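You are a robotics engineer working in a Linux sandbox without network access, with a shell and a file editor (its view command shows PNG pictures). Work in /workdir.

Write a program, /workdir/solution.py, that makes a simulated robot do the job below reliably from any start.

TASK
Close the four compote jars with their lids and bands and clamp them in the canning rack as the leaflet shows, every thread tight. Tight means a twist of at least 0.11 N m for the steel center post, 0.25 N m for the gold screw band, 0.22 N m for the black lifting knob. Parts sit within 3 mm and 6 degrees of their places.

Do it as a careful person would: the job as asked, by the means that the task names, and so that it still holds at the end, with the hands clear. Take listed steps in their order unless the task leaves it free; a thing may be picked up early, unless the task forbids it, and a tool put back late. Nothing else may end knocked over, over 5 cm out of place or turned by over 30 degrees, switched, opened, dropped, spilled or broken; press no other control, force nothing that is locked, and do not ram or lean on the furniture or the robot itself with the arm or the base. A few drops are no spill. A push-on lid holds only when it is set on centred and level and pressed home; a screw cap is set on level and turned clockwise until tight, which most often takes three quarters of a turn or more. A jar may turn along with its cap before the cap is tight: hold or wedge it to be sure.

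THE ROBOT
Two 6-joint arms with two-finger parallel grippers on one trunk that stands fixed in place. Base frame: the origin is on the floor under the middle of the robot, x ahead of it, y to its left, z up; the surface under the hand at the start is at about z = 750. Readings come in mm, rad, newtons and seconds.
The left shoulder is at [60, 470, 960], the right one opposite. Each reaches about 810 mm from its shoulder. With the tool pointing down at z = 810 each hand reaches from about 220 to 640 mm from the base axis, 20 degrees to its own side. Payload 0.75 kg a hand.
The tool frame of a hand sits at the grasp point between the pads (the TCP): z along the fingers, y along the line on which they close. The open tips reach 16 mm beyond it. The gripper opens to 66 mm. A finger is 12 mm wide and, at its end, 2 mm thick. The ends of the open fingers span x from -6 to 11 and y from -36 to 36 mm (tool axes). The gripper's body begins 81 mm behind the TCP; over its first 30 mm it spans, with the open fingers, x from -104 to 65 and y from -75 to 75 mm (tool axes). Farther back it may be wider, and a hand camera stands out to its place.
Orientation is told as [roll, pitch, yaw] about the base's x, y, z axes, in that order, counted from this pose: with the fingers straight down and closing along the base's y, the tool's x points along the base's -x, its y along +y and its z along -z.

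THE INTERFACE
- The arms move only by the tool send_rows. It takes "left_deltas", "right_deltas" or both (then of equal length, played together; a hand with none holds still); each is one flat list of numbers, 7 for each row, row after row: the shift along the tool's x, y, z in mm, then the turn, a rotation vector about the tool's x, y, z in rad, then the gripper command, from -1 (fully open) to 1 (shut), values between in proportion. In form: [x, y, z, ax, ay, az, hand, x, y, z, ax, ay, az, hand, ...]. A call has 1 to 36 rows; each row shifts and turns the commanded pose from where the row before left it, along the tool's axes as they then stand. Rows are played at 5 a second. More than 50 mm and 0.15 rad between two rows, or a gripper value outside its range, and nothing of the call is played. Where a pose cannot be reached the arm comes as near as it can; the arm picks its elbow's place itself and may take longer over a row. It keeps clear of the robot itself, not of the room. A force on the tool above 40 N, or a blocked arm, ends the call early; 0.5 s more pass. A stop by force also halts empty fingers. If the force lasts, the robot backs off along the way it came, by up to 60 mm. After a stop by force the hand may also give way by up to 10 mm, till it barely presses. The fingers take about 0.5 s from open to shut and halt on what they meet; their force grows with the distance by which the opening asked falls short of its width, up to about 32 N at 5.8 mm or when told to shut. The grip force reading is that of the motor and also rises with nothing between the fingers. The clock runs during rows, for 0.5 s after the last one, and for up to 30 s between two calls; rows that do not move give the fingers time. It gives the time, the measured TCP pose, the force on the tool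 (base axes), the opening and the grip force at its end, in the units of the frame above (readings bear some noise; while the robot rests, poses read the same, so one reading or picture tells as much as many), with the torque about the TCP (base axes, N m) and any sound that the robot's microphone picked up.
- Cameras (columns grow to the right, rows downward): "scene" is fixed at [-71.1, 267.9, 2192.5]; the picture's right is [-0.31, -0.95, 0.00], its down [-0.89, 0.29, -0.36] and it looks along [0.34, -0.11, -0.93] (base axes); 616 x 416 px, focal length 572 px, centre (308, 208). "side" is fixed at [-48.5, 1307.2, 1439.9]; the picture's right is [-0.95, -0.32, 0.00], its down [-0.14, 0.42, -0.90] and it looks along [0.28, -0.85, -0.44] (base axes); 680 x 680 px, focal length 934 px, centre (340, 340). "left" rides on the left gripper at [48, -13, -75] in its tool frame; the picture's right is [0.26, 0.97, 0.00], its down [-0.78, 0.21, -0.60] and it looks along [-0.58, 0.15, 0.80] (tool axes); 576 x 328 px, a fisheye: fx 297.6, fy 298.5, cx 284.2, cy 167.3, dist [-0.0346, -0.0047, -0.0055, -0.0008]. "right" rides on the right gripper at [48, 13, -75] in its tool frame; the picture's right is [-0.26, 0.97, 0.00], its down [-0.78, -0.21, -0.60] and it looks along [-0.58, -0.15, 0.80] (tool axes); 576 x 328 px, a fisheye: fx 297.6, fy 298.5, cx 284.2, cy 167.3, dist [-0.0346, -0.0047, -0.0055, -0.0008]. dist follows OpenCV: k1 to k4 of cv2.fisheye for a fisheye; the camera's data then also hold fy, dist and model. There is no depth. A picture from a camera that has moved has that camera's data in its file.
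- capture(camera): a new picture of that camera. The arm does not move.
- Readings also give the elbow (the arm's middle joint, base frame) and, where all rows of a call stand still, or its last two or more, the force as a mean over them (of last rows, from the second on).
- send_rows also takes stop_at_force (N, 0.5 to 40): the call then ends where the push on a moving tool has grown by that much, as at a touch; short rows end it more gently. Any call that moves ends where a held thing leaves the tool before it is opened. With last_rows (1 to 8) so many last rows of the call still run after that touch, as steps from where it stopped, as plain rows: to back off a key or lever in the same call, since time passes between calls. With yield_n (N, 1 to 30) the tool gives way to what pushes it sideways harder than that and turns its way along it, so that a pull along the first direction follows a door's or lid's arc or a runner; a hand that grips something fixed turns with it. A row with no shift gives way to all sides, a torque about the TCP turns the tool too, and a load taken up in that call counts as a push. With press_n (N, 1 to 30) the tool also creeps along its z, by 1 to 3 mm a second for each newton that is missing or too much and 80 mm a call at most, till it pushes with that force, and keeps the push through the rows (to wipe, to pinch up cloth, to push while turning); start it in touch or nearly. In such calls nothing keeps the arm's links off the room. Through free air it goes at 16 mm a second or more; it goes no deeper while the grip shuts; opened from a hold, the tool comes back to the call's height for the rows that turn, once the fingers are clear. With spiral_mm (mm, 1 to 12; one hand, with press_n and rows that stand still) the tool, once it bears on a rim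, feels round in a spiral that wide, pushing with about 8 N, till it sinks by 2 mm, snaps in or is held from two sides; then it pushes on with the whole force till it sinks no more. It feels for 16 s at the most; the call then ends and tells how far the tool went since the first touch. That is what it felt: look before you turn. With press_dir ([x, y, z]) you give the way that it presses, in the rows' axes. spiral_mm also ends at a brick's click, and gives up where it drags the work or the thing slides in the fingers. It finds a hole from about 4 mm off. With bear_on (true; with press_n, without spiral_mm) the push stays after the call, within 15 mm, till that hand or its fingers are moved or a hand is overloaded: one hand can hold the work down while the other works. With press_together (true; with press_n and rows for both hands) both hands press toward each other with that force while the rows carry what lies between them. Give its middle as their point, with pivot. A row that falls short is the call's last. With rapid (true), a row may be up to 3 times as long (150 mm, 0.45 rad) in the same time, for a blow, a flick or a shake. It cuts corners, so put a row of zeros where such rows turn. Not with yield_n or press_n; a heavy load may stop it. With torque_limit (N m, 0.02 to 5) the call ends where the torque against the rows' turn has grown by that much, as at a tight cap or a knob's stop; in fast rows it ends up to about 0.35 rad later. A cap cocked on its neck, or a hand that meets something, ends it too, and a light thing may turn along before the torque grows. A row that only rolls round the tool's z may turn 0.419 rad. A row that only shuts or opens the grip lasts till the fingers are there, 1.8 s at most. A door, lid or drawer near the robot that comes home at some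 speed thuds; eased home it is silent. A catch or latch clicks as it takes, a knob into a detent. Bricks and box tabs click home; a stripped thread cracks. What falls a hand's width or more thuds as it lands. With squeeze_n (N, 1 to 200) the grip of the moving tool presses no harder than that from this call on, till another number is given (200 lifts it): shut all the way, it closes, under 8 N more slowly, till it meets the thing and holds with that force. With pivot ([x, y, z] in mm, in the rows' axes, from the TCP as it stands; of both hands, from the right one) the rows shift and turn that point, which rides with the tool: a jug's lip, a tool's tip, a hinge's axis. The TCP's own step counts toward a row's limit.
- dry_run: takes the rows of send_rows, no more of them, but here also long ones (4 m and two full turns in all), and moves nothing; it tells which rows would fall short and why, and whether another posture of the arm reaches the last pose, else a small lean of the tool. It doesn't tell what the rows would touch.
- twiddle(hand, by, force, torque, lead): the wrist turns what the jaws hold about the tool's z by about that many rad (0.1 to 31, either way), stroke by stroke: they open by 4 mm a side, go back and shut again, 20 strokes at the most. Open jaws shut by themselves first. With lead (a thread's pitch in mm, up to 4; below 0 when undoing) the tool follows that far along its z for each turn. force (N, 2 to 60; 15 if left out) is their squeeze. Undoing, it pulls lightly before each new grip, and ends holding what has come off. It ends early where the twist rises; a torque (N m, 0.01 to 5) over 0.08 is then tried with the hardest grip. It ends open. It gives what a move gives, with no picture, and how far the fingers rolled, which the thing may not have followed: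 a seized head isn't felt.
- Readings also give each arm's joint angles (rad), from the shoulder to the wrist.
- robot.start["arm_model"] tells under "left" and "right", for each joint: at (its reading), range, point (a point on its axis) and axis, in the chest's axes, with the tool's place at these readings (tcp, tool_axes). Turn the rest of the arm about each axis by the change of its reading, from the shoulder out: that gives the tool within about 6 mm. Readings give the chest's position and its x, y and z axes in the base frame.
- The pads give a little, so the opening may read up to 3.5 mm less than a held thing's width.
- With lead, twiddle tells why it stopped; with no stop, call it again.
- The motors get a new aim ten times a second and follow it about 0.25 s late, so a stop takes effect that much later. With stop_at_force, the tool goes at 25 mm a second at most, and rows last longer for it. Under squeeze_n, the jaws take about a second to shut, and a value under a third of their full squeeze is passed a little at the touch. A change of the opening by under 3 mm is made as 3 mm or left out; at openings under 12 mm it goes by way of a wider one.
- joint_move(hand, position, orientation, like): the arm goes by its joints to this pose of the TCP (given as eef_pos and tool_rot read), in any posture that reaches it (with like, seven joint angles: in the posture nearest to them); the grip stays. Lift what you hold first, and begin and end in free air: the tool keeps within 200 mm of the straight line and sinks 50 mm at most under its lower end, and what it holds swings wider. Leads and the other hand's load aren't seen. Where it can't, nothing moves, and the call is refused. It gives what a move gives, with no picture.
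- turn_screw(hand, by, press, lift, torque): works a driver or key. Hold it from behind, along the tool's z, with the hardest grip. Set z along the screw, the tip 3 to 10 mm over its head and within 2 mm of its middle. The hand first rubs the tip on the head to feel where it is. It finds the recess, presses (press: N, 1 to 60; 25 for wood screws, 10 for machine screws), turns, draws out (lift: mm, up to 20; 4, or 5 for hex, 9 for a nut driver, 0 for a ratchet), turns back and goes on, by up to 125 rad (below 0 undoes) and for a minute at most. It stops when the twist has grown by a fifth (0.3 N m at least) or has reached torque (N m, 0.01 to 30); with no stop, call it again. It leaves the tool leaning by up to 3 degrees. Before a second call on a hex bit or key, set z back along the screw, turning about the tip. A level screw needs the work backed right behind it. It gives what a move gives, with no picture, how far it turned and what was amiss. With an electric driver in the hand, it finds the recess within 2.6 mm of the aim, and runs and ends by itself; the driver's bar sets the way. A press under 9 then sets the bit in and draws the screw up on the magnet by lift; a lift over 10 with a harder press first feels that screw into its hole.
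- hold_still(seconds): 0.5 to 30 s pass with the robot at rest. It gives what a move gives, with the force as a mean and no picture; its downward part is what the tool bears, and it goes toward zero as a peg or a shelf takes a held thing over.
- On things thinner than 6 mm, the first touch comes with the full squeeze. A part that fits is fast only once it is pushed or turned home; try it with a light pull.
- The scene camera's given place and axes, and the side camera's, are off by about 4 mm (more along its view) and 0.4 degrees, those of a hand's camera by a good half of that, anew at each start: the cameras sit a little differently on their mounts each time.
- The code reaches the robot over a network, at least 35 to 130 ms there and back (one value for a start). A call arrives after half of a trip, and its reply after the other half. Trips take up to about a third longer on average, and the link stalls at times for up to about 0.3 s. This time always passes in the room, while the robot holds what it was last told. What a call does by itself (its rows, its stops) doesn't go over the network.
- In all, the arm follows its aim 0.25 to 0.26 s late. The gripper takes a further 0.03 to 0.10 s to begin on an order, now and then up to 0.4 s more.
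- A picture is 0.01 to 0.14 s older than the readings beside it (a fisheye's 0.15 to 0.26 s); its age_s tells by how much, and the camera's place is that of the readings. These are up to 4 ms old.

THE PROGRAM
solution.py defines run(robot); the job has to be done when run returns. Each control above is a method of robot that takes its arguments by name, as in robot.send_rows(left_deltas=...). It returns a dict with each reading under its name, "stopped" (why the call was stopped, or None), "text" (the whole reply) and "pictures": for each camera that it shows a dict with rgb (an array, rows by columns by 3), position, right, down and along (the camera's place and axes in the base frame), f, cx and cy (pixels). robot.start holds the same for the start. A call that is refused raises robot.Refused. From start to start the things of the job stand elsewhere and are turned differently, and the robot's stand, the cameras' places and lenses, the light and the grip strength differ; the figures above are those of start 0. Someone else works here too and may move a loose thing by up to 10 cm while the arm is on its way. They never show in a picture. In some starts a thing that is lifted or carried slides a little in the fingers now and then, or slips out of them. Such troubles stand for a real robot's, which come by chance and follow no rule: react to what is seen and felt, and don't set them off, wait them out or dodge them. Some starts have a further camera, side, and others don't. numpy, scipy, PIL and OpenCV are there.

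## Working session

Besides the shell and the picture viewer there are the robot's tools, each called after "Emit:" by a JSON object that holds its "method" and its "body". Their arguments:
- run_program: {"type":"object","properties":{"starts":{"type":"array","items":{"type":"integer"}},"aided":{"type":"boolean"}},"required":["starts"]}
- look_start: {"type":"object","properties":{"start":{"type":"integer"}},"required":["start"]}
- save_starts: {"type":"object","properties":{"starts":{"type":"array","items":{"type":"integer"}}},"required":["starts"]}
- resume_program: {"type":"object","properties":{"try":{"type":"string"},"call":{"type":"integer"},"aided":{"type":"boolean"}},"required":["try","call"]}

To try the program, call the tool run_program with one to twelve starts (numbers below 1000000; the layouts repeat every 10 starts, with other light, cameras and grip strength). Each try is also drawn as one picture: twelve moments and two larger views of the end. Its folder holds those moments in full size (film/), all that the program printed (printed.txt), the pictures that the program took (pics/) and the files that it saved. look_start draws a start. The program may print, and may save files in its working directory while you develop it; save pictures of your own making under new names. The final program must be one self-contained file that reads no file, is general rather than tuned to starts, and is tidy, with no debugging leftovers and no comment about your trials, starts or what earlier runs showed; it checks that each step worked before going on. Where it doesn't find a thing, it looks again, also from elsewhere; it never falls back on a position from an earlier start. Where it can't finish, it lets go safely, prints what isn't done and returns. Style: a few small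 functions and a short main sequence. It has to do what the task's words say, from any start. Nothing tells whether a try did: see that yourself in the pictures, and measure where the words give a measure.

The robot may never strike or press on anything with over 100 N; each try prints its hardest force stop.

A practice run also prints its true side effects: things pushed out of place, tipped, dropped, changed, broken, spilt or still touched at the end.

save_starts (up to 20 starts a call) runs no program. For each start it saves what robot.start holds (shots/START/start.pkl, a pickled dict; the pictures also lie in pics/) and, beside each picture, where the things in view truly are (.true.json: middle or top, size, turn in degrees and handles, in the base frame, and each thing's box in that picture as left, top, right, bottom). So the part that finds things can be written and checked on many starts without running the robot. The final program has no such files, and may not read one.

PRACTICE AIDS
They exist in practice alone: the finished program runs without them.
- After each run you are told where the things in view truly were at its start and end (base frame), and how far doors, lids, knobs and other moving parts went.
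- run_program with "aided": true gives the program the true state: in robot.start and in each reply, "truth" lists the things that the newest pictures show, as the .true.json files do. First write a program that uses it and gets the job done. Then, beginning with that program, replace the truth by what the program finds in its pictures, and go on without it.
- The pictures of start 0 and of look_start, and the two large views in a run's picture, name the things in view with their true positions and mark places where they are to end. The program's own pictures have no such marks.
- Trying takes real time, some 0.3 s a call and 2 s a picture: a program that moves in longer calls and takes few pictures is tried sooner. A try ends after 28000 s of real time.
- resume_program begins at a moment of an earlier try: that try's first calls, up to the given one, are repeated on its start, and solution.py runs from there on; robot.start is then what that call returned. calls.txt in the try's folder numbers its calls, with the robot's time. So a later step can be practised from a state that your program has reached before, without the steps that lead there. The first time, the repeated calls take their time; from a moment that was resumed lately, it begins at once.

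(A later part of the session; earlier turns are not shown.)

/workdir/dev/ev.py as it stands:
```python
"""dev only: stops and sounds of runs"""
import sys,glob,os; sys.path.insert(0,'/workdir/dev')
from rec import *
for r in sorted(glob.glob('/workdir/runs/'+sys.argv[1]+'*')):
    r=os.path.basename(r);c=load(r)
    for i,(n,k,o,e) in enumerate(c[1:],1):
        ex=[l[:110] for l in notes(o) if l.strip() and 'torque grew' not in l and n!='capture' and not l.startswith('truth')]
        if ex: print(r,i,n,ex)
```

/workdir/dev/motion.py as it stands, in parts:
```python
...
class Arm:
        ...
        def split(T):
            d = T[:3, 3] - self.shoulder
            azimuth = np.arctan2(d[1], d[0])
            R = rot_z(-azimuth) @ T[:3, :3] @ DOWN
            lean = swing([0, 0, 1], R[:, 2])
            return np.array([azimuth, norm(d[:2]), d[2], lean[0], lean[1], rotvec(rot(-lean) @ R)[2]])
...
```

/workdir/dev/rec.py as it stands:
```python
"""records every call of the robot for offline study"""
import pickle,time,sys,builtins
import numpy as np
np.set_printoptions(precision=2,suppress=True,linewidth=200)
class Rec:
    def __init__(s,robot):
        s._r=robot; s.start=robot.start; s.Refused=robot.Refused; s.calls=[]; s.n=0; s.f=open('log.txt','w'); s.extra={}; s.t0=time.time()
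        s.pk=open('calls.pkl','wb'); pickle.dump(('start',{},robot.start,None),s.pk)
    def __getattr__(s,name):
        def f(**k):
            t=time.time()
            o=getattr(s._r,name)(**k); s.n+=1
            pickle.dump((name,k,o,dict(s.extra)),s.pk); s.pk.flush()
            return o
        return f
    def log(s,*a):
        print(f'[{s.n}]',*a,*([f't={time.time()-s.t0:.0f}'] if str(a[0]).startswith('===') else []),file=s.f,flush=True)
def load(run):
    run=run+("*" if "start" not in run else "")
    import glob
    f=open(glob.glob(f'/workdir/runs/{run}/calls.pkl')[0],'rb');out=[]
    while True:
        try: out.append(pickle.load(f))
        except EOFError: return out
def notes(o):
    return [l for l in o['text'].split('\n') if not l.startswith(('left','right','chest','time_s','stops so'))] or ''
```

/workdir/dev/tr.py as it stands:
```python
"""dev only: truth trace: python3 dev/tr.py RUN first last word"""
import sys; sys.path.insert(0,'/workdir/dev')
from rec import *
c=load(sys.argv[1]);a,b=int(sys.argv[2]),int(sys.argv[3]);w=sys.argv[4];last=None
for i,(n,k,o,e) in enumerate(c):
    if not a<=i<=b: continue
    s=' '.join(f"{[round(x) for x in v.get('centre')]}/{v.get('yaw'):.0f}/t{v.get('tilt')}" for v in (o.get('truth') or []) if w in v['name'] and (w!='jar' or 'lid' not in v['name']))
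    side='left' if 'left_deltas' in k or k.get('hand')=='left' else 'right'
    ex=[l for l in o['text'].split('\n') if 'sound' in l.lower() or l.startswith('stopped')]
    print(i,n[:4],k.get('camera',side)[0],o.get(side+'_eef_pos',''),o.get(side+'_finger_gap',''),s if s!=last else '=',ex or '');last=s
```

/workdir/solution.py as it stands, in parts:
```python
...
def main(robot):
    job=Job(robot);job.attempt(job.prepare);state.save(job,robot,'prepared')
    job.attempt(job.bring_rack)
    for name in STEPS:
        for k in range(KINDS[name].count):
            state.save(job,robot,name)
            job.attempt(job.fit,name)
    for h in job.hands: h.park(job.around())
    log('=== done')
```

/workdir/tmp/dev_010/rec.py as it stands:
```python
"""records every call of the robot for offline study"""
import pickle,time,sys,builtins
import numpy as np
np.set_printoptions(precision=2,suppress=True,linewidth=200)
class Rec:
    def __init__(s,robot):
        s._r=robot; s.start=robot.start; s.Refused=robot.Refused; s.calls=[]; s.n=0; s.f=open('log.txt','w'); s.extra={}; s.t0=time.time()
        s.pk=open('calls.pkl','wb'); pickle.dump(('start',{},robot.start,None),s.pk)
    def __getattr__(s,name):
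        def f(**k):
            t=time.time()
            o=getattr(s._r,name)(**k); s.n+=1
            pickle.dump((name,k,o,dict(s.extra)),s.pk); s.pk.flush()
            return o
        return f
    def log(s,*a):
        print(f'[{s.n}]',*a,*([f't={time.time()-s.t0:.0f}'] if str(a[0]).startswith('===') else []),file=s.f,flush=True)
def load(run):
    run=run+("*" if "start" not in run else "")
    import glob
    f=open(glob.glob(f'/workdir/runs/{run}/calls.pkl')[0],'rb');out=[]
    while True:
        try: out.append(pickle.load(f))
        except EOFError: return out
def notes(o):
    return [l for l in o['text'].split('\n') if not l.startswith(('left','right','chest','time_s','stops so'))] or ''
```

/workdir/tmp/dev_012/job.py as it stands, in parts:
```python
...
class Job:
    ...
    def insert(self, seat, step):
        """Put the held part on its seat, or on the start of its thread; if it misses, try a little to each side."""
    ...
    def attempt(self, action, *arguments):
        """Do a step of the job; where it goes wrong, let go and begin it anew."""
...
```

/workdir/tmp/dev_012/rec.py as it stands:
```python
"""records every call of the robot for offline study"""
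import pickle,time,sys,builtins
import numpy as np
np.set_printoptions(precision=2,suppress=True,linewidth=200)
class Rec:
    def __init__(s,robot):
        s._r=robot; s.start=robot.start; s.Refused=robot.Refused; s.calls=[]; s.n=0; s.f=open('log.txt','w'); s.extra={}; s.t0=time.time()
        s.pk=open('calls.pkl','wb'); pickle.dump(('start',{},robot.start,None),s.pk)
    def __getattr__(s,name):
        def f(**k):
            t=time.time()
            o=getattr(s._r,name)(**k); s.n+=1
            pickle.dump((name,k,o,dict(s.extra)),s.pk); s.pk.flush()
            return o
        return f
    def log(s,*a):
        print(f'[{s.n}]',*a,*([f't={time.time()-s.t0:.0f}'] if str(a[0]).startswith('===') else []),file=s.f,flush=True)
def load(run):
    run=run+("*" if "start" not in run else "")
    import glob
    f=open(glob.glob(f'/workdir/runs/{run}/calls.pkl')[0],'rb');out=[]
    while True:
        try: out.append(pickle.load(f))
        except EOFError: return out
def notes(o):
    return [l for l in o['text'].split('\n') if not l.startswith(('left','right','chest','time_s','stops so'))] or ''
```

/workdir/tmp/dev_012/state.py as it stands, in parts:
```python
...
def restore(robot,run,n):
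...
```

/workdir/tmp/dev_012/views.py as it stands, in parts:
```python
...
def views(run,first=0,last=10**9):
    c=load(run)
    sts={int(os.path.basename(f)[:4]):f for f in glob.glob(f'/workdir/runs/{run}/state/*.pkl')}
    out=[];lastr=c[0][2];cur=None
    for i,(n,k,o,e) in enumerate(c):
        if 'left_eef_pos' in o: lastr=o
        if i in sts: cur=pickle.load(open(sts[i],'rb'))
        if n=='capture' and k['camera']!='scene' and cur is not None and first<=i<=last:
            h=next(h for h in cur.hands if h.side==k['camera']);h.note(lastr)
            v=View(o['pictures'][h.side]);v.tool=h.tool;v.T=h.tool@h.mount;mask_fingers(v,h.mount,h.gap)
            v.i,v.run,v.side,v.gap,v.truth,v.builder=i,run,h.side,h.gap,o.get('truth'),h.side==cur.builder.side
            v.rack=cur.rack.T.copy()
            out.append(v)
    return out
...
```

```bash
cd /workdir; grep -n "!!!" runs/013_start44/log.txt | head -3; awk '/the lid is not held/{f=1} f' runs/013_start44/log.txt | cut -c1-260 | head -24; awk '/=== fit lid/{n++} n==4' runs/013_start44/log.txt | cut -c1-200 | head -30
```

```text
133:[196] !!! the jar has moved
372:[498] !!! the lid is not held as it should be
404:[536] !!! there is no way to move the lid
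[498] !!! the lid is not held as it should be
[502] === fit lid t=1445
[503] travel right [300.0 -620.0 1020.0] safe 915.80 err [-0.66 -0.54 5.25] None
[504] survey plate(542,342)0.58 band(521,-291)0.69 band(392,-279)0.68 band(451,-349)0.68 band(543,-383)0.68 lid(366,9)0.43 lid(334,11)0.00 collar(306,-101)0.55 knob(604,-278)0.44
[505] travel right [365.7 9.37 836.0] safe 915.80 err [-0.55 0.69 4.53] None
[506]   upright lid [365.8 6.66 762.4] 0.82 66
[507] travel right [366.5 6.86 812.9] safe 815.00 err [-0.20 0.83 0.16] None
[508]   again [0.11 0.04 -0.22] 0.81 66
[509]     settled 1
[513]     settled 3
[514]   gripped True 43.30 [0.28 -0.57 21.2] [2.00 2.70 5.20]
[514]   room 17.42
[515] travel right [408.8 -156.4 869.8] safe 924.60 err [-0.02 -1.33 0.37] None
[516]   held [-0.25 -0.09 0.31 0.22 0.44 0.00] 0.68 42 at [0.54 -0.02 20.9] gap 43.30
[516]   rack [0.52 0.24 -0.32 0.20 -0.10 -0.20] 0.63 327 at [461.3 -153.6 761.2] [-0.03 -0.04 3.80]
[517]     settled 1
[517]   lined up 0 True [0.31 2.41 12.2 0.55 -0.27 0.78]
[518]   held [0.02 0.03 -0.12 0.26 -0.08 -0.00] 0.75 46 at [0.52 0.00 21.0] gap 43.30
[518]   rack [0.19 -0.05 0.03 0.04 -0.03 -0.02] 0.58 314 at [461.5 -153.6 761.3] [0.01 -0.07 3.78]
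[525]     settled 7
[525]   lined up 0 True [0.31 0.91 9.60 0.46 -0.65 -0.03]
[526]   enter [-0.08 -0.40 4.90 -0.09 -0.43 -0.07] [-1.20 -0.70 0.30]
[527]   down [-0.36 -0.88 2.13 -0.34 -0.28 -0.07] [-3.50 -3.30 3.10]
[528]   press [-0.23 -0.05 1.87 0.09 -0.02 0.04] [0.20 0.50 11.8]
[502] === fit lid t=1445
[503] travel right [300.0 -620.0 1020.0] safe 915.80 err [-0.66 -0.54 5.25] None
[504] survey plate(542,342)0.58 band(521,-291)0.69 band(392,-279)0.68 band(451,-349)0.68 band(543,-383)0.68 lid(366,9)0.43 lid(334,11)0.00 collar(306,-101)0.55 knob(604,-278)0.44
[505] travel right [365.7 9.37 836.0] safe 915.80 err [-0.55 0.69 4.53] None
[506]   upright lid [365.8 6.66 762.4] 0.82 66
[507] travel right [366.5 6.86 812.9] safe 815.00 err [-0.20 0.83 0.16] None
[508]   again [0.11 0.04 -0.22] 0.81 66
[509]     settled 1
[513]     settled 3
[514]   gripped True 43.30 [0.28 -0.57 21.2] [2.00 2.70 5.20]
[514]   room 17.42
[515] travel right [408.8 -156.4 869.8] safe 924.60 err [-0.02 -1.33 0.37] None
[516]   held [-0.25 -0.09 0.31 0.22 0.44 0.00] 0.68 42 at [0.54 -0.02 20.9] gap 43.30
[516]   rack [0.52 0.24 -0.32 0.20 -0.10 -0.20] 0.63 327 at [461.3 -153.6 761.2] [-0.03 -0.04 3.80]
[517]     settled 1
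[517]   lined up 0 True [0.31 2.41 12.2 0.55 -0.27 0.78]
[518]   held [0.02 0.03 -0.12 0.26 -0.08 -0.00] 0.75 46 at [0.52 0.00 21.0] gap 43.30
[518]   rack [0.19 -0.05 0.03 0.04 -0.03 -0.02] 0.58 314 at [461.5 -153.6 761.3] [0.01 -0.07 3.78]
[525]     settled 7
[525]   lined up 0 True [0.31 0.91 9.60 0.46 -0.65 -0.03]
[526]   enter [-0.08 -0.40 4.90 -0.09 -0.43 -0.07] [-1.20 -0.70 0.30]
[527]   down [-0.36 -0.88 2.13 -0.34 -0.28 -0.07] [-3.50 -3.30 3.10]
[528]   press [-0.23 -0.05 1.87 0.09 -0.02 0.04] [0.20 0.50 11.8]
[532]   rack [-0.13 -0.14 -0.07 0.00 0.04 0.12] 0.64 465 at [461.4 -153.8 761.2] [0.01 -0.03 3.90]
[532]   sighted lid [-0.31 0.08 0.70 -0.03 -0.15 0.00] 0.75 60
```

```bash
cd /workdir; sed -i "s/and not l.startswith('truth')/and not l.startswith(('truth','hardest'))/" dev/ev.py; python3 dev/ev.py 013 | cut -c1-200 | grep -v leant | head -30;  sed -n 350,372p runs/013_start44/log.txt | cut -c1-200; python3 dev/tr.py 013_start44 486 503 lid | cut -c1-260; sed -n '/^\[139\]/,/^\[200\]/p' runs/013_start48/log.txt | cut -c1-200; python3 dev/tr.py 013_start48 144 153 jar | cut -c1-260
```

```text
013_start41 970 send_rows ['stopped in row 7 (right hand): the force on the tool passed its limit at 40 N (the readings are from after the']
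013_start44 498 send_rows ['stopped in row 5 (right hand): the held thing left the tool; the commanded pose is now the measured one']
013_start44 499 joint_move ['heard: thud']
013_start45 655 send_rows ['stopped in row 1 (right hand): the held thing left the tool; the commanded pose is now the measured one']
013_start48 147 send_rows ['heard: thud', 'stopped in row 13 (left hand): the held thing left the tool; the commanded pose is now the measured one']
013_start49 108 send_rows ['stopped in row 5 (right hand): the held thing left the tool; the commanded pose is now the measured one']
013_start49 164 send_rows ['heard: thud']
[467]   rack [-0.12 -0.23 0.16 0.05 0.04 -0.04] 0.70 355 at [460.9 -154.1 761.7] [-0.17 0.14 3.95]
[477]     settled 10
[477]   lined up 0 True [-0.16 1.33 9.93 0.91 0.49 -0.17]
[478]   enter [-0.14 -1.50 4.17 -0.07 0.45 -0.17] [-3.90 -2.70 0.50]
[479]   down [-0.32 -0.56 1.82 0.07 0.45 0.16] [-1.50 -2.00 1.00]
[480]   press [0.25 -1.06 -0.08 0.16 0.34 0.20] [1.80 1.50 7.90]
[481]   press [0.26 -1.68 -0.05 0.35 0.38 0.14] [3.90 3.50 10.7]
[485]   rack [-0.03 0.25 -0.18 -0.08 -0.09 0.06] 0.61 431 at [460.8 -153.9 761.6] [-0.24 0.05 4.00]
[485]   sighted lid [0.33 -2.15 0.07 0.01 -0.04 -0.00] 0.72 58
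[485] === fit lid t=1405
[486] travel right [300.0 -620.0 1020.0] safe 915.80 err [-4.81 1.30 1.42] None
[487] survey plate(542,342)0.58 band(521,-291)0.70 band(392,-279)0.69 band(451,-349)0.68 band(543,-383)0.68 lid(300,-23)0.50 lid(366,9)0.43 collar(306,-101)0.55 knob(604,-278)0.44
[488] travel right [299.5 -22.7 836.0] safe 915.80 err [-1.44 2.10 3.86] None
[489]   upright lid [298.7 -24.3 761.3] 0.51 41
[489]   tilted [304.2 -23.2 756.3] [-0.37 -0.08 0.93] 0.77 58
[489] move aside lid right 0 [301.7 -23.7 762.7] to [351.4 -356.6 762.0] tilt 22.09
[490] travel right [302.6 -23.5 807.5] safe 815.50 err [-1.86 0.87 -1.24] None
[491]   again [1.36 -0.43 1.50] 0.75 45
[494]     settled 3
[496]     settled 1
[497]   gripped True 42.80 [-0.88 -0.71 21.4] [-0.20 -0.40 2.20]
[498] travel right [358.4 -354.9 804.2] safe 875.53 err [-56.5 331.7 67.9] stopped in row 5 (right hand): the held thing left the tool; the commanded pose is now the measured one
[498] !!! the lid is not held as it should be
486 send r [292.6, -622.5, 1022.0] 60.2 [306, -27, 764]/19/t27 [370, 3, 769]/126/t0 [517, -155, 830]/-2/t0 [460, -106, 830]/143/t0 
487 capt s   = 
488 send r [302.7, -23.3, 839.8] 65.9 = 
489 capt r   = 
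490 send r [305.2, -25.2, 806.2] 60.1 = 
491 capt r   = 
492 send r [302.2, -27.3, 792.5] 60.1 = 
493 send r [301.1, -26.8, 795.1] 60.1 = 
494 send r [301.3, -25.4, 799.1] 60.1 = 
495 send r [304.7, -23.9, 786.0] 60.1 = 
496 send r [304.7, -25.8, 779.2] 60.1 = 
497 send r [305.9, -24.2, 779.0] 42.8 [307, -26, 764]/19/t28 [370, 3, 769]/126/t0 [517, -155, 830]/-2/t0 [460, -106, 830]/143/t0 
498 send r [306.7, -25.6, 872.7] 0.0 [213, -19, 469]/159/t160 [370, 3, 769]/126/t0 [517, -155, 830]/-2/t0 [460, -106, 830]/143/t0 ['stopped in row 5 (right hand): the held thing left the tool; the commanded pose is now the measured one']
499 join r [306.2, -25.8, 869.8] 0.0 [133, -118, 53]/78/t1 [370, 3, 769]/126/t0 [517, -155, 830]/-2/t0 [460, -106, 830]/143/t0 
500 send r [305.7, -26.6, 868.6] 0.0 [133, -118, 53]/78/t0 [370, 3, 769]/126/t0 [517, -155, 830]/-2/t0 [460, -106, 830]/143/t0 
501 send r [305.6, -26.4, 869.0] 14.0 = 
502 send r [299.1, -27.1, 920.3] 14.0 = 
503 send r [296.9, -624.3, 1025.7] 14.0 = 
[139] travel left [346.0 206.9 884.0] safe 862.00 err [2.14 -3.35 3.73] None
[140]   upright jar [347.8 202.4 762.6] 0.75 144
[140]   yellow 0.84
[141] travel left [348.1 202.0 854.8] safe 862.81 err [0.19 0.63 1.43] None
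[142]   again [-0.32 0.20 -0.27] 0.63 122
[143]     settled 1
[145]     settled 1
[146]   gripped True 49.40 [-0.75 0.11 43.8] [0.30 1.00 5.80]
[146]   room 12.88
[147] travel left [489.6 245.5 844.5] safe 949.92 err [1.71 2.52 88.5] stopped in row 13 (left hand): the held thing left the tool; the commanded pose is now the measured one
[147] !!! the jar is not held as it should be
[151] === fit jar t=578
[152] travel left [300.0 620.0 1020.0] safe 916.52 err [-0.82 -0.88 3.94] None
[153] survey plate(375,600)0.26 band(472,11)0.68 band(338,51)0.66 band(416,-139)0.56 band(520,-201)0.56 lid(325,-106)0.65 lid(598,-83)0.64 lid(628,37)0.59 lid(309,-196)0.34 collar(464,335)0.60 knob(58
[154] travel left [461.5 629.5 884.0] safe 862.00 err [-0.82 0.48 -0.71] None
[155]   upright jar [474.8 627.9 762.0] 0.26 57
[155]   tilted [480.0 597.8 774.2] [0.00 1.00 0.01] 0.34 62
[156] travel left [461.5 629.5 914.0] safe 862.00 err [1.22 -0.25 -3.64] None
[157]   upright jar [429.1 607.3 762.0] 0.24 32
[157]   tilted [429.6 605.1 763.5] [0.01 0.04 1.00] 0.30 37
[158] travel left [461.5 629.5 914.0] safe 862.00 err [-3.39 2.92 0.22] None
[159]   upright jar [481.9 587.9 749.8] 0.09 18
[159]   tilted [510.0 539.6 749.7] [0.02 -0.01 1.00] 0.33 59
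[159] !!! the jar is not where it was seen
[162] === fit jar t=605
[163] travel left [300.0 620.0 1020.0] safe 862.00 err [-0.35 -0.27 5.52] None
[164] survey plate(375,600)0.28 band(472,11)0.68 band(338,51)0.66 band(416,-139)0.56 band(520,-201)0.56 lid(325,-106)0.65 lid(598,-83)0.64 lid(628,37)0.60 lid(309,-196)0.33 collar(464,335)0.60 knob(59
[165] travel left [404.7 697.9 884.0] safe 862.00 err [-1.97 -1.34 -0.60] None
[166]   upright jar [398.4 652.0 750.0] 0.13 11
[166]   tilted [410.3 631.3 750.2] [-0.00 0.01 1.00] 0.32 23
[167] travel left [404.7 697.9 914.0] safe 862.00 err [-0.30 0.67 -3.73] None
[168]   upright jar [385.3 653.7 762.0] 0.17 10
[168]   tilted [449.9 737.2 775.5] [-1.00 -0.00 0.01] 0.35 53
[169] travel left [404.7 697.9 914.0] safe 862.00 err [0.50 0.75 0.16] None
[170]   upright jar [381.5 666.3 762.0] 0.15 17
[170]   tilted [394.2 632.0 776.2] [0.10 0.99 -0.12] 0.19 27
[170] !!! the jar is not where it was seen
[173] === fit jar t=634
[174] travel left [300.0 620.0 1020.0] safe 862.00 err [-1.46 -0.83 3.08] None
[175] survey plate(375,600)0.28 band(472,11)0.68 band(338,51)0.66 band(416,-139)0.56 band(520,-201)0.56 lid(325,-106)0.65 lid(598,-83)0.64 lid(628,37)0.59 lid(309,-196)0.34 collar(464,335)0.60 knob(59
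[176] travel left [461.5 629.5 884.0] safe 862.00 err [0.55 -1.74 0.63] None
[177]   upright jar [477.0 627.9 750.0] 0.27 59
[177]   tilted [475.4 597.4 775.7] [0.01 1.00 0.03] 0.30 54
[178] travel left [461.5 629.5 914.0] safe 862.00 err [1.28 0.47 -4.42] None
[179]   upright jar [428.7 610.6 750.2] 0.25 37
[179]   tilted [427.4 609.1 751.6] [0.05 0.02 1.00] 0.27 32
[180] travel left [461.5 629.5 914.0] safe 862.00 err [-3.54 -0.58 -0.77] None
[181]   upright jar [481.8 584.8 750.3] 0.10 20
[181]   tilted [483.9 557.7 777.5] [0.01 0.98 -0.19] 0.27 42
[181] !!! the jar is not where it was seen
[184] === fit jar t=662
[185] travel left [300.0 620.0 1020.0] safe 862.00 err [2.10 0.59 6.63] None
[186] survey plate(375,600)0.28 band(472,11)0.68 band(338,51)0.66 band(416,-139)0.56 band(520,-201)0.56 lid(325,-106)0.65 lid(598,-83)0.64 lid(628,37)0.60 lid(309,-196)0.33 collar(464,335)0.60 knob(58
[187] travel left [406.7 697.9 884.0] safe 862.00 err [-2.08 -0.23 -0.33] None
[188]   upright jar [421.6 675.7 749.9] 0.05 10
[188]   tilted [439.2 736.6 774.8] [-1.00 -0.03 0.07] 0.16 27
[189] travel left [406.7 697.9 914.0] safe 862.00 err [0.29 1.22 -4.79] None
[190]   upright jar [386.3 654.1 762.1] 0.18 11
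[190]   tilted [450.6 737.0 776.1] [-1.00 -0.02 0.03] 0.34 52
[191] travel left [406.7 697.9 914.0] safe 862.00 err [0.76 0.50 2.27] None
[192]   upright jar [376.5 662.8 750.0] 0.14 17
[192]   tilted [392.7 653.4 750.7] [-0.07 0.03 1.00] 0.25 41
[192] !!! the jar is not where it was seen
[195] === fit jar t=688
[196] travel left [300.0 620.0 1020.0] safe 862.00 err [-0.73 1.14 3.30] None
[197] survey plate(377,602)0.27 band(472,11)0.68 band(338,51)0.66 band(416,-139)0.56 band(520,-201)0.56 lid(325,-106)0.65 lid(598,-83)0.64 lid(628,37)0.59 lid(309,-196)0.34 collar(464,335)0.60 knob(59
[198] travel left [522.1 533.6 884.0] safe 862.00 err [-0.29 -1.91 0.17] None
[199]   upright jar [532.3 502.0 750.0] 0.07 13
[199]   tilted [510.1 584.3 776.4] [-0.46 -0.88 -0.06] 0.21 29
[200] travel left [522.1 533.6 914.0] safe 862.00 err [-0.71 0.10 -6.89] None
144 send l [347.7, 198.7, 813.1] 66.0 [653, 405, 793]/-156/t0 [526, 528, 793]/-6/t0 [347, 202, 793]/36/t0 [542, 190, 798]/60/t0 
145 send l [346.2, 199.9, 805.6] 66.0 = 
146 send l [346.3, 200.2, 805.5] 49.4 = 
147 send l [491.9, 244.7, 932.0] 0.0 [653, 405, 793]/-156/t0 [526, 528, 793]/-6/t0 [524, 260, 807]/-164/t90 [542, 190, 798]/60/t0 ['stopped in row 13 (left hand): the held thing left the tool; the commanded pose is now the measured one']
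148 join l [491.9, 245.0, 929.0] 0.0 = 
149 send l [491.6, 245.2, 928.8] 0.0 = 
150 send l [491.4, 245.3, 928.0] 14.0 = 
151 send l [491.2, 244.1, 970.2] 14.0 = 
152 send l [300.0, 621.5, 1021.9] 14.0 = 
153 capt s   = 
```

```bash
cd /workdir; sed -n 668,680p runs/013_start41/log.txt | cut -c1-200; python3 dev/tr.py 013_start41 966 974 band | cut -c1-230; echo; sed -n 468,480p runs/013_start45/log.txt | cut -c1-200;  python3 dev/tr.py 013_start45 645 657 band | cut -c1-230; echo; sed -n 303,314p runs/013_start47/log.txt | cut -c1-200;  python3 dev/tr.py 013_start47 426 440 lid | cut -c1-230
```

```text
[962] === fit collar t=2642
[963] travel left [300.0 620.0 1020.0] safe 917.20 err [-2.80 -2.21 3.95] None
[964] survey collar(525,10)0.60 knob(429,-6)0.40
[965] travel left [508.9 25.8 834.5] safe 896.49 err [1.68 0.38 1.08] None
[966]   upright collar [531.3 11.6 762.0] 0.92 59
[967] travel left [300.0 620.0 1020.0] safe 896.49 err [-0.38 0.65 -1.47] None
[968] travel right [511.6 -8.50 834.6] safe 815.00 err [-7.67 2.13 -1.37] None
[969]   upright collar [531.3 11.4 762.9] 0.90 57
[969] move aside collar right 0 [531.3 11.4 769.1] to [364.3 -0.98 762.0] tilt 0.04
[970] travel right [518.8 -0.76 806.0] safe 815.00 err [-12.6 -8.28 -25.1] stopped in row 7 (right hand): the force on the tool passed its limit at 40 N (the readings are from after the stop); the com
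[970] !!! the arm was stopped on its way
[974] === fit collar t=2679
[975] travel right [300.0 -620.0 1020.0] safe 825.00 err [-3.05 -0.86 4.00] None
966 capt l   [514, 135, 829]/-70/t0 [459, 83, 829]/-52/t0 [462, 189, 829]/-163/t0 [408, 138, 829]/55/t0 
967 send l [294.6, 623.0, 1018.0] 65.9 = 
968 send r [499.5, -6.0, 830.0] 65.5 = 
969 capt r   = 
970 send r [499.9, -6.4, 777.3] 39.8 = ['stopped in row 7 (right hand): the force on the tool passed its limit at 40 N (the readings are from after the stop); the commanded pose is now the measured one']
971 join r [499.8, -6.4, 777.4] 39.4 = 
972 send r [499.9, -6.7, 777.4] 39.8 = 
973 send r [499.6, -6.6, 777.4] 53.4 = 
974 send r [484.6, -31.4, 816.3] 53.4 = 

[622] === fit band t=1878
[623] travel left [300.0 620.0 1020.0] safe 916.01 err [-2.07 0.32 3.93] None
[624] survey plate(485,442)0.58 band(440,-155)0.72 band(502,-265)0.71 collar(358,-35)0.59 knob(261,-30)0.41
[625] travel right [439.8 -155.4 842.3] safe 820.30 err [-34.0 -25.1 -54.5] None
[626]   upright band [441.2 -158.6 762.7] 0.97 148
[626] move aside band right 0 [441.1 -158.6 772.8] to [330.7 17.9 762.0] tilt 0.71
[627] travel right [441.7 -158.0 813.3] safe 821.31 err [14.8 -57.4 -8.05] None
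[628]   again [-0.37 0.79 0.43] 0.95 61
[640]     settled not
[653]     settled not
[654]   gripped False 45.60 [-17.3 -2.61 20.3] [0.30 -1.20 3.20]
[654] !!! the fingers missed the band
[658] === fit band t=1949
645 send r [437.6, -159.7, 783.7] 65.8 [466, 186, 829]/178/t0 [519, 132, 829]/34/t0 [514, -265, 772]/158/t0 [451, -157, 772]/-171/t0 
646 send r [436.5, -160.3, 783.7] 65.8 = 
647 send r [437.7, -159.1, 783.7] 65.8 = 
648 send r [437.7, -160.8, 783.5] 65.8 = 
649 send r [437.5, -160.7, 783.4] 65.8 = 
650 send r [437.4, -160.5, 783.4] 65.8 = 
651 send r [436.7, -160.6, 783.4] 65.8 = 
652 send r [436.4, -161.1, 783.4] 65.8 = 
653 send r [437.1, -160.5, 783.3] 65.8 = 
654 send r [437.6, -159.8, 783.4] 45.6 [466, 186, 829]/178/t0 [519, 132, 829]/34/t0 [514, -265, 772]/158/t0 [450, -154, 773]/-172/t0 
655 send r [444.8, -194.4, 784.8] 0.0 [466, 186, 829]/178/t0 [519, 132, 829]/34/t0 [514, -265, 772]/158/t0 [461, -168, 772]/168/t0 ['stopped in row 1 (right hand): the held thing left the tool; the commanded pose is now the measur
656 join r [443.5, -195.0, 781.6] 0.0 = 
657 send r [443.7, -196.3, 780.8] 13.9 [466, 186, 829]/178/t0 [519, 132, 829]/34/t0 [514, -265, 772]/158/t0 [460, -167, 772]/167/t0 

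[414] travel right [300.0 -620.0 1020.0] safe 915.40 err [-2.35 -0.45 2.79] None
[415] survey plate(651,158)0.56 band(591,-433)0.72 band(508,-283)0.71 band(464,-463)0.70 band(308,-313)0.58 lid(440,8)0.64 collar(523,-353)0.60 knob(581,-336)0.42
[416] travel left [436.6 12.4 836.0] safe 815.00 err [-1.24 -2.54 2.83] None
[417]   upright lid [443.1 9.84 762.9] 0.78 64
[417] move aside lid left 0 [443.1 9.86 769.9] to [351.3 7.09 762.0] tilt 0.18
[418] travel left [441.5 11.5 813.5] safe 815.00 err [-3.93 8.38 -15.7] None
[419]   again [-0.67 -0.58 -0.56] 0.93 78
[423]     settled 4
[436]     settled not
[437]   gripped False 0.00 [8.15 1.01 32.3] [-0.10 -1.30 -1.20]
[437] !!! the fingers missed the lid
[440] === fit lid t=1206
426 send l [440.9, 14.7, 782.0] 60.0 [440, 12, 769]/124/t0 [425, -159, 830]/115/t0 [475, -104, 830]/-35/t0 [530, -154, 830]/109/t0 
427 send l [442.9, 15.8, 782.0] 60.0 = 
428 send l [443.9, 14.5, 784.8] 60.0 = 
429 send l [444.4, 14.6, 786.4] 60.0 = 
430 send l [444.3, 14.9, 785.0] 60.0 = 
431 send l [444.6, 15.1, 780.6] 60.0 = 
432 send l [441.5, 17.5, 781.3] 60.0 = 
433 send l [441.9, 15.4, 784.5] 60.0 = 
434 send l [442.4, 13.8, 785.9] 60.0 = 
435 send l [441.3, 16.2, 779.3] 60.0 = 
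436 send l [443.7, 14.0, 791.1] 60.0 = 
437 send l [443.6, 13.1, 794.0] 0.0 [442, 13, 769]/123/t0 [425, -159, 830]/115/t0 [475, -104, 830]/-35/t0 [530, -154, 830]/109/t0 
438 send l [443.7, 12.6, 793.0] 0.0 = 
439 send l [443.9, 12.9, 793.3] 13.9 = 
440 send l [439.9, 18.7, 838.0] 13.9 = 
```

```bash
cd /workdir; grep -E "^\[[0-9]+\]   held" runs/013_start4[0-7]/log.txt | python3 -c "
import sys,re
for l in sys.stdin:
    v=[float(x) for x in re.findall(r'-?\d+\.?\d*',l.split('held')[1])]
    if max(map(abs,v[:3]))>2.2 or max(map(abs,v[3:5]))>3 or v[6]<0.4: print(l.strip()[9:170])
" | head -50; sed -n '/^\[38[0-9]\]/,/^\[399\]/p' runs/013_start48/log.txt | cut -c1-170 | head -24
```

```text
start41/log.txt:[837]   held [1.33 -2.04 2.44 -0.80 -0.19 -0.28] 0.86 108 at [1.86 0.14 21.7] gap 52.60
start43/log.txt:[910]   held [-0.58 -0.01 0.28 -1.09 -3.25 0.00] 0.59 23 at [10.4 -0.12 14.3] gap 18.60
start44/log.txt:[341]   held [-0.16 -0.58 -4.03 -1.48 0.36 -0.38] 0.73 124 at [2.66 -0.04 50.0] gap 49.40
start45/log.txt:[948]   held [0.21 0.29 0.60 -0.12 -0.12 0.22] 0.38 28 at [1.35 0.20 25.0] gap 32.20
start46/log.txt:[1030]   held [2.53 -2.21 0.05 0.98 -0.33 1.90] 0.47 34 at [2.54 0.22 24.0] gap 32.20
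start47/log.txt:[903]   held [-0.50 -0.31 0.25 -0.18 0.98 0.13] 0.38 28 at [1.73 -0.34 25.0] gap 32.50
[380]   again [-0.33 0.20 1.86] 0.64 85
[382]     settled 2
[386]     settled 3
[387]   gripped True 56.80 [35.1 -0.60 24.1] [-0.50 0.10 -1.70]
[388] travel left [523.9 375.6 825.7] safe 828.69 err [-1.43 -0.80 -3.29] None
[389]   held [-0.44 -0.04 -0.68 -0.43 0.53 0.12] 0.83 101 at [35.9 0.03 24.0] gap 56.80
[392]     settled not
[394]   set down [3.81 -3.46 12.8] [-7.90 5.50 8.40]
[398] travel left [525.7 383.7 884.0] safe 862.00 err [0.75 2.32 -0.16] None
[399]   upright jar [527.6 378.4 761.9] 0.54 105
```

```bash
cd /workdir; cat > tmp/t41.py <<'EOF'
import sys; sys.path.insert(0,'/workdir/dev')
from rec import *
for run,side in (('013_start45','right'),('013_start47','left')):
    c=load(run);last=None
    for i,(n,k,o,e) in enumerate(c[:660]):
        p=o.get(side+'_eef_pos')
        if p is None: continue
        own=side+'_deltas' in k or k.get('hand')==side
        if last is not None and not own and np.linalg.norm(np.subtract(p,last))>0.8: print(run,i,n,p,(o['stopped'] or '')[:60])
        last=p
EOF
python3 tmp/t41.py | head -50
```

```text
013_start45 1 joint_move [350.5, -30.5, 1012.0] 
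013_start45 6 send_rows [294.5, -616.9, 1016.5] 
013_start45 27 send_rows [301.3, -621.1, 1029.6] 
013_start45 339 send_rows [304.7, -623.4, 1026.2] 
013_start45 401 send_rows [311.1, -631.8, 1064.9] 
013_start47 3 joint_move [294.7, 617.1, 1016.8] 
013_start47 16 send_rows [301.0, 621.7, 1027.9] 
013_start47 178 send_rows [294.7, 621.4, 1029.1] 
013_start47 230 send_rows [294.9, 620.8, 1029.1] 
013_start47 291 send_rows [296.5, 620.7, 1029.9] 
013_start47 462 send_rows [292.8, 619.0, 1024.5] 
```

```bash
cd /workdir; cat > tmp/t41.py <<'EOF'
import sys; sys.path.insert(0,'/workdir/dev')
from rec import *
def show(run,side,a,b):
    c=load(run)
    for i,(n,k,o,e) in enumerate(c):
        p=o.get(side+'_eef_pos')
        if a<=i<=b and p is not None: print(i,n,list(k)[0][:5],len(k.get(side+'_deltas',[]))//7,o['time_s'],p,o[side+'_joint angles'],notes(o))
show('013_start45','right',398,403)
show('013_start45','right',620,629)
show('013_start47','left',414,424)
show('013_start41','right',960,971)
EOF
python3 tmp/t41.py | cut -c1-200; grep -n "travel right" runs/013_start45/log.txt | cut -c1-120 | head -30
```

```text
398 send_rows right 6 663.7 [311.5, 45.4, 877.2] [1.299, 1.199, 0.0, 0.269, -0.569, 1.836, -1.723] 
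399 send_rows right 36 671.6 [414.7, -551.5, 1019.2] [-0.068, 0.042, 0.0, 1.686, -0.293, 1.466, -0.23] 
400 send_rows right 11 674.4 [311.9, -632.0, 1065.4] [-0.435, -0.229, 0.0, 1.815, -0.208, 1.522, 0.129] 
401 send_rows left_ 0 680.5 [311.1, -631.8, 1064.9] [-0.435, -0.23, 0.0, 1.819, -0.208, 1.524, 0.129] 
403 send_rows left_ 0 682.2 [310.9, -631.7, 1064.9] [-0.435, -0.23, 0.0, 1.819, -0.208, 1.524, 0.129] 
620 send_rows left_ 0 1013.0 [308.9, -631.6, 1067.7] [-0.438, -0.239, 0.0, 1.819, -0.206, 1.527, 0.131] 
621 send_rows left_ 0 1014.5 [308.9, -631.6, 1067.7] [-0.438, -0.239, 0.0, 1.819, -0.206, 1.527, 0.131] 
623 send_rows left_ 0 1019.7 [309.0, -631.6, 1067.7] [-0.438, -0.239, 0.0, 1.819, -0.206, 1.527, 0.131] 
625 send_rows right 20 1025.1 [414.8, -173.3, 784.9] [0.703, 0.724, 0.0, 1.422, -0.016, 1.159, -0.068] 
627 send_rows right 10 1028.1 [466.2, -209.0, 803.5] [0.583, 0.686, 0.0, 1.414, -0.031, 1.103, -0.161] 
629 send_rows right 12 1031.4 [444.9, -154.7, 813.8] [0.688, 0.689, 0.0, 1.368, -0.003, 1.107, -0.169] 
414 send_rows right 0 663.0 [294.8, 619.7, 1030.7] [-0.564, -0.26, 0.0, 1.948, -0.005, 1.454, -0.002] 
416 send_rows left_ 23 669.0 [435.0, 16.9, 838.1] [0.878, 1.068, 0.0, 0.55, 0.003, 1.539, 0.002] 
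418 send_rows left_ 3 670.5 [437.1, 26.8, 796.6] [0.869, 0.972, 0.0, 0.881, -0.01, 1.227, 0.096] 
420 send_rows left_ 6 672.4 [445.1, 16.6, 812.1] [0.873, 0.97, 0.0, 0.836, -0.021, 1.225, 0.101] 
421 send_rows left_ 3 673.6 [444.1, 15.4, 804.2] [0.876, 0.983, 0.0, 0.836, -0.023, 1.215, 0.105] 
422 send_rows left_ 4 675.0 [442.9, 16.7, 801.3] [0.876, 0.99, 0.0, 0.834, -0.024, 1.222, 0.101] 
423 send_rows left_ 2 676.0 [441.0, 17.9, 801.2] [0.876, 0.99, 0.0, 0.833, -0.019, 1.232, 0.101] 
424 send_rows left_ 3 677.1 [441.1, 17.4, 785.3] [0.878, 1.018, 0.0, 0.833, -0.019, 1.208, 0.101] 
960 send_rows left_ 0 1417.6 [297.6, -625.8, 1028.0] [-0.539, -0.241, 0.0, 1.939, -0.059, 1.443, 0.012] 
961 send_rows left_ 0 1419.0 [297.6, -625.8, 1028.0] [-0.539, -0.241, 0.0, 1.939, -0.059, 1.443, 0.012] 
963 send_rows left_ 0 1424.0 [297.6, -625.7, 1028.0] [-0.539, -0.241, 0.0, 1.939, -0.059, 1.443, 0.012] 
965 send_rows left_ 0 1430.9 [297.6, -625.8, 1028.0] [-0.539, -0.241, 0.0, 1.939, -0.059, 1.443, 0.012] 
967 send_rows left_ 0 1437.4 [297.6, -625.7, 1028.0] [-0.539, -0.241, 0.0, 1.939, -0.059, 1.443, 0.012] 
968 send_rows right 24 1442.8 [499.5, -6.0, 830.0] [0.826, 1.068, 0.0, 0.597, -0.047, 1.229, 0.016] 
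970 send_rows right 7 1445.1 [499.9, -6.4, 777.3] [0.826, 0.965, 0.0, 1.03, -0.066, 0.705, 0.049] ['stopped in row 7 (right hand): the force on the tool passed its limit at 40 N (the readings are from
971 joint_move hand 0 1445.9 [499.8, -6.4, 777.4] [0.826, 0.965, 0.0, 1.03, -0.066, 0.705, 0.045] 
2:[4] travel right [300.0 -620.0 1020.0] safe 815.00 err [-4.68 2.88 -3.19] None
9:[16] travel right [426.5 54.7 900.0] safe 820.30 err [-3.84 -0.59 -11.8] None
10:[18] travel right [397.8 13.7 900.0] safe 820.30 err [0.77 1.66 -6.35] None
11:[20] travel right [426.5 54.7 930.0] safe 820.30 err [-0.21 -1.11 -2.27] None
12:[22] travel right [443.6 79.3 900.0] safe 820.30 err [-0.77 -3.56 -6.84] None
13:[24] travel right [300.0 -620.0 1020.0] safe 820.30 err [2.21 -1.49 9.90] None
255:[312] travel right [531.9 -177.8 836.0] safe 820.30 err [0.73 -0.34 -1.10] None
258:[314] travel right [536.2 -179.1 813.0] safe 815.00 err [3.74 -1.69 4.82] None
263:[329] travel right [314.2 13.2 807.3] safe 835.14 err [-1.09 1.61 2.01] None
267:[338] travel right [300.0 -620.0 1020.0] safe 820.30 err [-3.97 3.71 4.54] None
293:[373] travel right [309.2 -298.2 836.0] safe 815.00 err [4.80 2.36 4.91] None
297:[375] travel right [311.9 -299.4 812.3] safe 820.27 err [-0.12 0.84 -0.33] None
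302:[381] travel right [307.6 15.8 802.9] safe 833.80 err [-3.77 -1.56 10.6] None
306:[400] travel right [300.0 -620.0 1020.0] safe 820.30 err [1.32 -5.49 43.7] None
471:[625] travel right [439.8 -155.4 842.3] safe 820.30 err [-34.0 -25.1 -54.5] None
474:[627] travel right [441.7 -158.0 813.3] safe 821.31 err [14.8 -57.4 -8.05] None
481:[659] travel right [300.0 -620.0 1020.0] safe 821.31 err [1.62 19.2 -8.79] None
483:[661] travel right [449.8 -165.3 842.3] safe 820.30 err [4.36 5.01 17.5] None
486:[663] travel right [451.0 -167.2 813.3] safe 821.29 err [2.88 0.60 3.16] None
491:[680] travel right [330.9 17.9 806.0] safe 825.84 err [-5.06 1.54 0.34] None
495:[687] travel right [300.0 -620.0 1020.0] safe 820.30 err [-0.06 1.55 6.67] None
556:[762] travel right [501.8 -265.2 842.3] safe 820.30 err [-1.52 -1.12 -1.77] None
559:[764] travel right [504.5 -265.5 813.3] safe 821.30 err [1.39 -1.39 1.20] None
564:[779] travel right [331.3 18.7 806.7] safe 826.51 err [-2.01 0.52 -1.33] None
568:[786] travel right [300.0 -620.0 1020.0] safe 820.30 err [-1.60 2.19 5.60] None
```

```bash
cd /workdir; cat > dev/replay.py <<'EOF'
"""dev only: play a run's recorded replies back to the program, from a checkpoint on"""
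import sys,glob,os; sys.path.insert(0,'/workdir/dev')
from job import *; from rec import load; import dbg,state
class End(Exception): pass
class Replay:
    Refused=type('Refused',(Exception,),{})
    def __init__(s,run,last=10**9,quiet=False): s.c=load(run);s.start=s.c[0][2];s.n=0;s.last=last;s.quiet=quiet
    def __getattr__(s,name):
        def f(**k):
            if s.n>=s.last or s.n+1>=len(s.c): raise End
            s.n+=1;assert s.c[s.n][0]==name,(s.n,name,s.c[s.n][0]);return s.c[s.n][2]
        return f
    def log(s,*a):
        if not s.quiet: print(f'[{s.n}]',*a)
def replay(run,first,last,quiet=False):
    r=dbg.robot=Replay(run,last,quiet);os.makedirs('/workdir/tmp/rp',exist_ok=True);os.chdir('/workdir/tmp/rp')
    sts=[os.path.basename(f)[:-4].split('_') for f in sorted(glob.glob(f'/workdir/runs/{run}/state/*.pkl'))]
    sts=[(int(n),t) for n,t in sts if t!='prepared'];k=max(i for i,(n,t) in enumerate(sts) if n<=first)
    job=state.restore(r,run,sts[k][0])
    try:
        for n,t in sts[k:]: job.attempt(job.fit,t)
    except End: pass
    return job
EOF
cat > tmp/t42.py <<'EOF'
import sys; sys.path.insert(0,'/workdir/dev')
from replay import *
run,side,a,b=sys.argv[1],sys.argv[2],int(sys.argv[3]),int(sys.argv[4])
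old=Arm.follow
def follow(self,path,free=True,**k):
    r=old(self,path,free,**k)
    if self.side==side and self.robot.n>=a and self.aim is not None: print(self.robot.n,'tgt',np.round(path[-1],2),'aim-read',np.round(np.degrees(self.aim-self.read),1),'lead',np.round(np.degrees(self.lead[:,1:5].T),1).tolist())
    return r
Arm.follow=follow
replay(run,a,b,True)
EOF
python3 tmp/t42.py 013_start41 right 960 971;  python3 tmp/t42.py 013_start47 left 414 430; python3 tmp/t42.py 013_start45 right 372 401
```

```text
968 tgt [ 0.8   1.09  0.54  0.    1.25 -0.  ] aim-read [-0.6  1.7 -5.7 -0.3  2.5  0.2] lead [[-1.8, 1.7], [-3.4, -0.0], [-0.2, -0.1], [1.7, 1.8]]
the arm was stopped on its way: trying again
416 tgt [-0.88  1.08  0.54  0.    1.52 -0.  ] aim-read [-0.1  0.1 -2.3  0.3  0.9 -0. ] lead [[-1.2, 0.1], [-2.3, 0.1], [0.1, 0.2], [0.4, 0.6]]
418 tgt [-0.88  0.96  0.86  0.01  1.2  -0.1 ] aim-read [-0.3 -2.  -1.2  0.5  0.4 -0.5] lead [[-2.0, 0.1], [-2.3, -1.2], [0.3, 0.4], [0.4, 0.5]]
420 tgt [-0.88  0.97  0.85  0.01  1.19 -0.1 ] aim-read [-0.3 -1.8 -1.7  0.2  0.1 -0.2] lead [[-2.0, 0.1], [-1.7, -1.2], [0.2, 0.3], [0.2, 0.3]]
421 tgt [-0.88  0.98  0.84  0.02  1.2  -0.1 ] aim-read [-0.3  0.1 -1.7  0.   0.7  0. ] lead [[-2.0, 0.1], [-1.7, -1.2], [0.2, 0.3], [0.2, 0.3]]
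422 tgt [-0.88  0.98  0.84  0.01  1.2  -0.1 ] aim-read [-0.3 -0.2 -1.6 -0.2  0.8 -0.2] lead [[-2.0, 0.1], [-1.7, -1.2], [-0.1, 0.0], [0.4, 0.6]]
423 tgt [-0.88  0.99  0.84  0.02  1.2  -0.1 ] aim-read [-0.3 -0.3 -1.6  0.1  0.6 -0.2] lead [[-2.0, 0.1], [-1.7, -1.2], [-0.1, 0.0], [0.4, 0.6]]
424 tgt [-0.88  1.01  0.84  0.01  1.17 -0.1 ] aim-read [-0.3 -0.3 -1.1 -0.2 -0.1 -0.2] lead [[-2.0, -0.3], [-1.7, -1.1], [-0.1, -0.1], [0.1, 0.3]]
425 tgt [-0.88  1.02  0.83  0.02  1.16 -0.1 ] aim-read [-0.3 -0.2 -1.1  0.1 -0.1 -0.2] lead [[-2.0, -0.2], [-1.7, -1.1], [-0.1, -0.1], [-0.0, 0.2]]
426 tgt [-0.88  1.02  0.84  0.02  1.16 -0.1 ] aim-read [-0.3 -0.4 -1.2  0.5  0.  -0.3] lead [[-2.0, -0.2], [-1.7, -1.1], [0.2, 0.3], [0.0, 0.2]]
427 tgt [-0.88  1.02  0.84  0.02  1.16 -0.1 ] aim-read [-0.3 -2.2 -1.2  0.3  0.2 -0.2] lead [[-2.2, -0.2], [-1.7, -1.1], [0.2, 0.3], [0.0, 0.2]]
428 tgt [-0.88  1.02  0.84  0.02  1.16 -0.1 ] aim-read [-0.3 -2.1 -1.2  0.3  0.4 -0.2] lead [[-2.1, -0.2], [-1.7, -1.1], [0.2, 0.3], [0.0, 0.2]]
429 tgt [-0.88  1.02  0.84  0.02  1.16 -0.1 ] aim-read [-0.3 -2.  -1.1  0.2  0.3 -0.2] lead [[-2.1, -0.2], [-1.7, -1.1], [0.2, 0.3], [0.1, 0.3]]
430 tgt [-0.88  1.02  0.84  0.02  1.16 -0.1 ] aim-read [-0.3  0.1 -1.7 -0.   1.   0. ] lead [[-2.1, 0.1], [-1.7, -1.1], [0.1, 0.1], [0.6, 0.7]]
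373 tgt [ 0.6   0.12  2.26  0.    0.77 -0.  ] aim-read [ 0.3 -0.6  0.4  0.4 -0.3 -0.6] lead [[-0.9, -0.6], [0.4, 0.4], [0.3, 0.3], [-0.3, -0.1]]
375 tgt [ 0.6   0.19  2.27  0.    0.69 -0.96] aim-read [-0.1 -0.5  0.2  0.5  0.1 -0.7] lead [[-0.9, -0.5], [0.4, 0.2], [0.4, 0.4], [-0.0, 0.1]]
377 tgt [ 0.66  0.21  2.27 -0.14  0.67 -0.75] aim-read [ 0.5 -0.3  0.2 -0.1  0.3  0.3] lead [[-0.9, -0.3], [0.4, 0.2], [0.1, 0.2], [0.2, 0.4]]
378 tgt [ 0.66  0.28  2.28 -0.15  0.6  -0.74] aim-read [-0.1 -0.5  0.2  0.6  0.1 -0.9] lead [[-0.9, -0.5], [0.4, 0.2], [0.4, 0.5], [0.2, 0.3]]
379 tgt [ 0.66  0.29  2.28 -0.16  0.58 -0.72] aim-read [-0.1 -0.6  0.2  0.9  0.  -1.2] lead [[-0.9, -0.6], [0.4, 0.2], [0.4, 0.5], [0.1, 0.2]]
381 tgt [ 1.31  0.94  1.05 -0.64  1.32 -1.19] aim-read [ 0.3  0.5  0.4 -0.6 -1.7  1.4] lead [[-0.9, 0.5], [0.4, 0.4], [-0.2, -0.1], [-1.0, -0.8]]
383 tgt [ 1.32  0.95  1.11 -0.69  1.24 -1.09] aim-read [ 0.8  2.   3.9 -4.1 -7.3  8.1] lead [[-0.9, 2.0], [0.4, 3.4], [-2.1, -2.1], [-2.5, -2.3]]
384 tgt [ 1.32  0.95  1.11 -0.69  1.24 -1.09] aim-read [ 1.3  3.6  6.9 -6.  -8.7  9.8] lead [[-0.9, 3.4], [0.4, 3.4], [-2.9, -2.9], [-3.0, -2.9]]
385 tgt [ 1.32  0.95  1.11 -0.69  1.24 -1.09] aim-read [  1.8   4.    9.3  -7.6 -12.   13.2] lead [[-0.9, 3.4], [0.4, 3.4], [-3.2, -3.2], [-3.3, -3.1]]
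386 tgt [ 1.32  0.95  1.11 -0.69  1.24 -1.09] aim-read [  2.    3.6   9.1  -7.7 -11.6  13.5] lead [[-0.9, 3.4], [0.4, 3.4], [-3.4, -3.3], [-3.4, -3.2]]
387 tgt [ 1.32  0.95  1.11 -0.69  1.24 -1.09] aim-read [  1.9   3.5   9.5  -7.6 -12.1  14.1] lead [[-0.9, 3.4], [0.4, 3.4], [-3.4, -3.3], [-3.4, -3.3]]
388 tgt [ 1.33  0.95  1.11 -0.7   1.24 -1.09] aim-read [  1.8   3.3   9.7  -7.8 -12.1  14.7] lead [[-0.9, 3.4], [0.4, 3.4], [-3.4, -3.4], [-3.4, -3.3]]
389 tgt [ 1.32  0.95  1.11 -0.69  1.24 -1.09] aim-read [  1.5   2.8   9.1  -7.6 -11.8  13.2] lead [[-0.9, 3.4], [0.4, 3.4], [-3.4, -3.4], [-3.4, -3.3]]
390 tgt [ 1.32  0.95  1.11 -0.69  1.24 -1.09] aim-read [  2.1  -0.2  13.5  -8.1 -13.5  14.5] lead [[-0.2, 3.4], [0.4, 3.4], [-3.4, -3.4], [-3.4, -3.3]]
391 tgt [ 1.32  0.95  1.11 -0.69  1.24 -1.09] aim-read [  2.    3.5   9.5  -7.8 -11.8  11.8] lead [[-0.2, 3.4], [0.4, 3.4], [-3.4, -3.4], [-3.4, -3.3]]
392 tgt [ 1.32  0.95  1.11 -0.69  1.24 -1.09] aim-read [  1.9   3.5   9.5  -7.8 -12.   13.8] lead [[-0.2, 3.4], [0.4, 3.4], [-3.4, -3.4], [-3.4, -3.3]]
393 tgt [ 1.32  0.95  1.11 -0.69  1.24 -1.09] aim-read [  1.4   3.8   8.9  -7.8 -11.7  14.2] lead [[-0.2, 3.4], [0.4, 3.4], [-3.4, -3.4], [-3.4, -3.3]]
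394 tgt [ 1.33  0.95  1.11 -0.7   1.24 -1.09] aim-read [  1.5   3.7   9.2  -7.9 -11.7  14. ] lead [[-0.2, 3.4], [0.4, 3.4], [-3.4, -3.4], [-3.4, -3.3]]
395 tgt [ 1.32  0.96  1.11 -0.69  1.23 -1.09] aim-read [  1.5   4.3  10.6  -8.  -14.2  15.5] lead [[-0.2, 3.4], [0.4, 3.4], [-3.4, -3.4], [-3.4, -3.3]]
398 tgt [ 1.32  1.03  0.54 -0.54  1.76 -1.59] aim-read [  3.9  -9.7  15.3  -2.7 -10.3   8.3] lead [[-3.4, 3.4], [3.4, 3.4], [-3.0, -2.9], [-3.4, -3.3]]
400 tgt [-0.56 -0.24  1.96  0.    1.42  0.  ] aim-read [ -5.3  -3.7  11.4   7.9 -11.9  -6.6] lead [[-3.4, 3.4], [3.4, 3.4], [0.8, 0.9], [-3.5, -3.4]]
```

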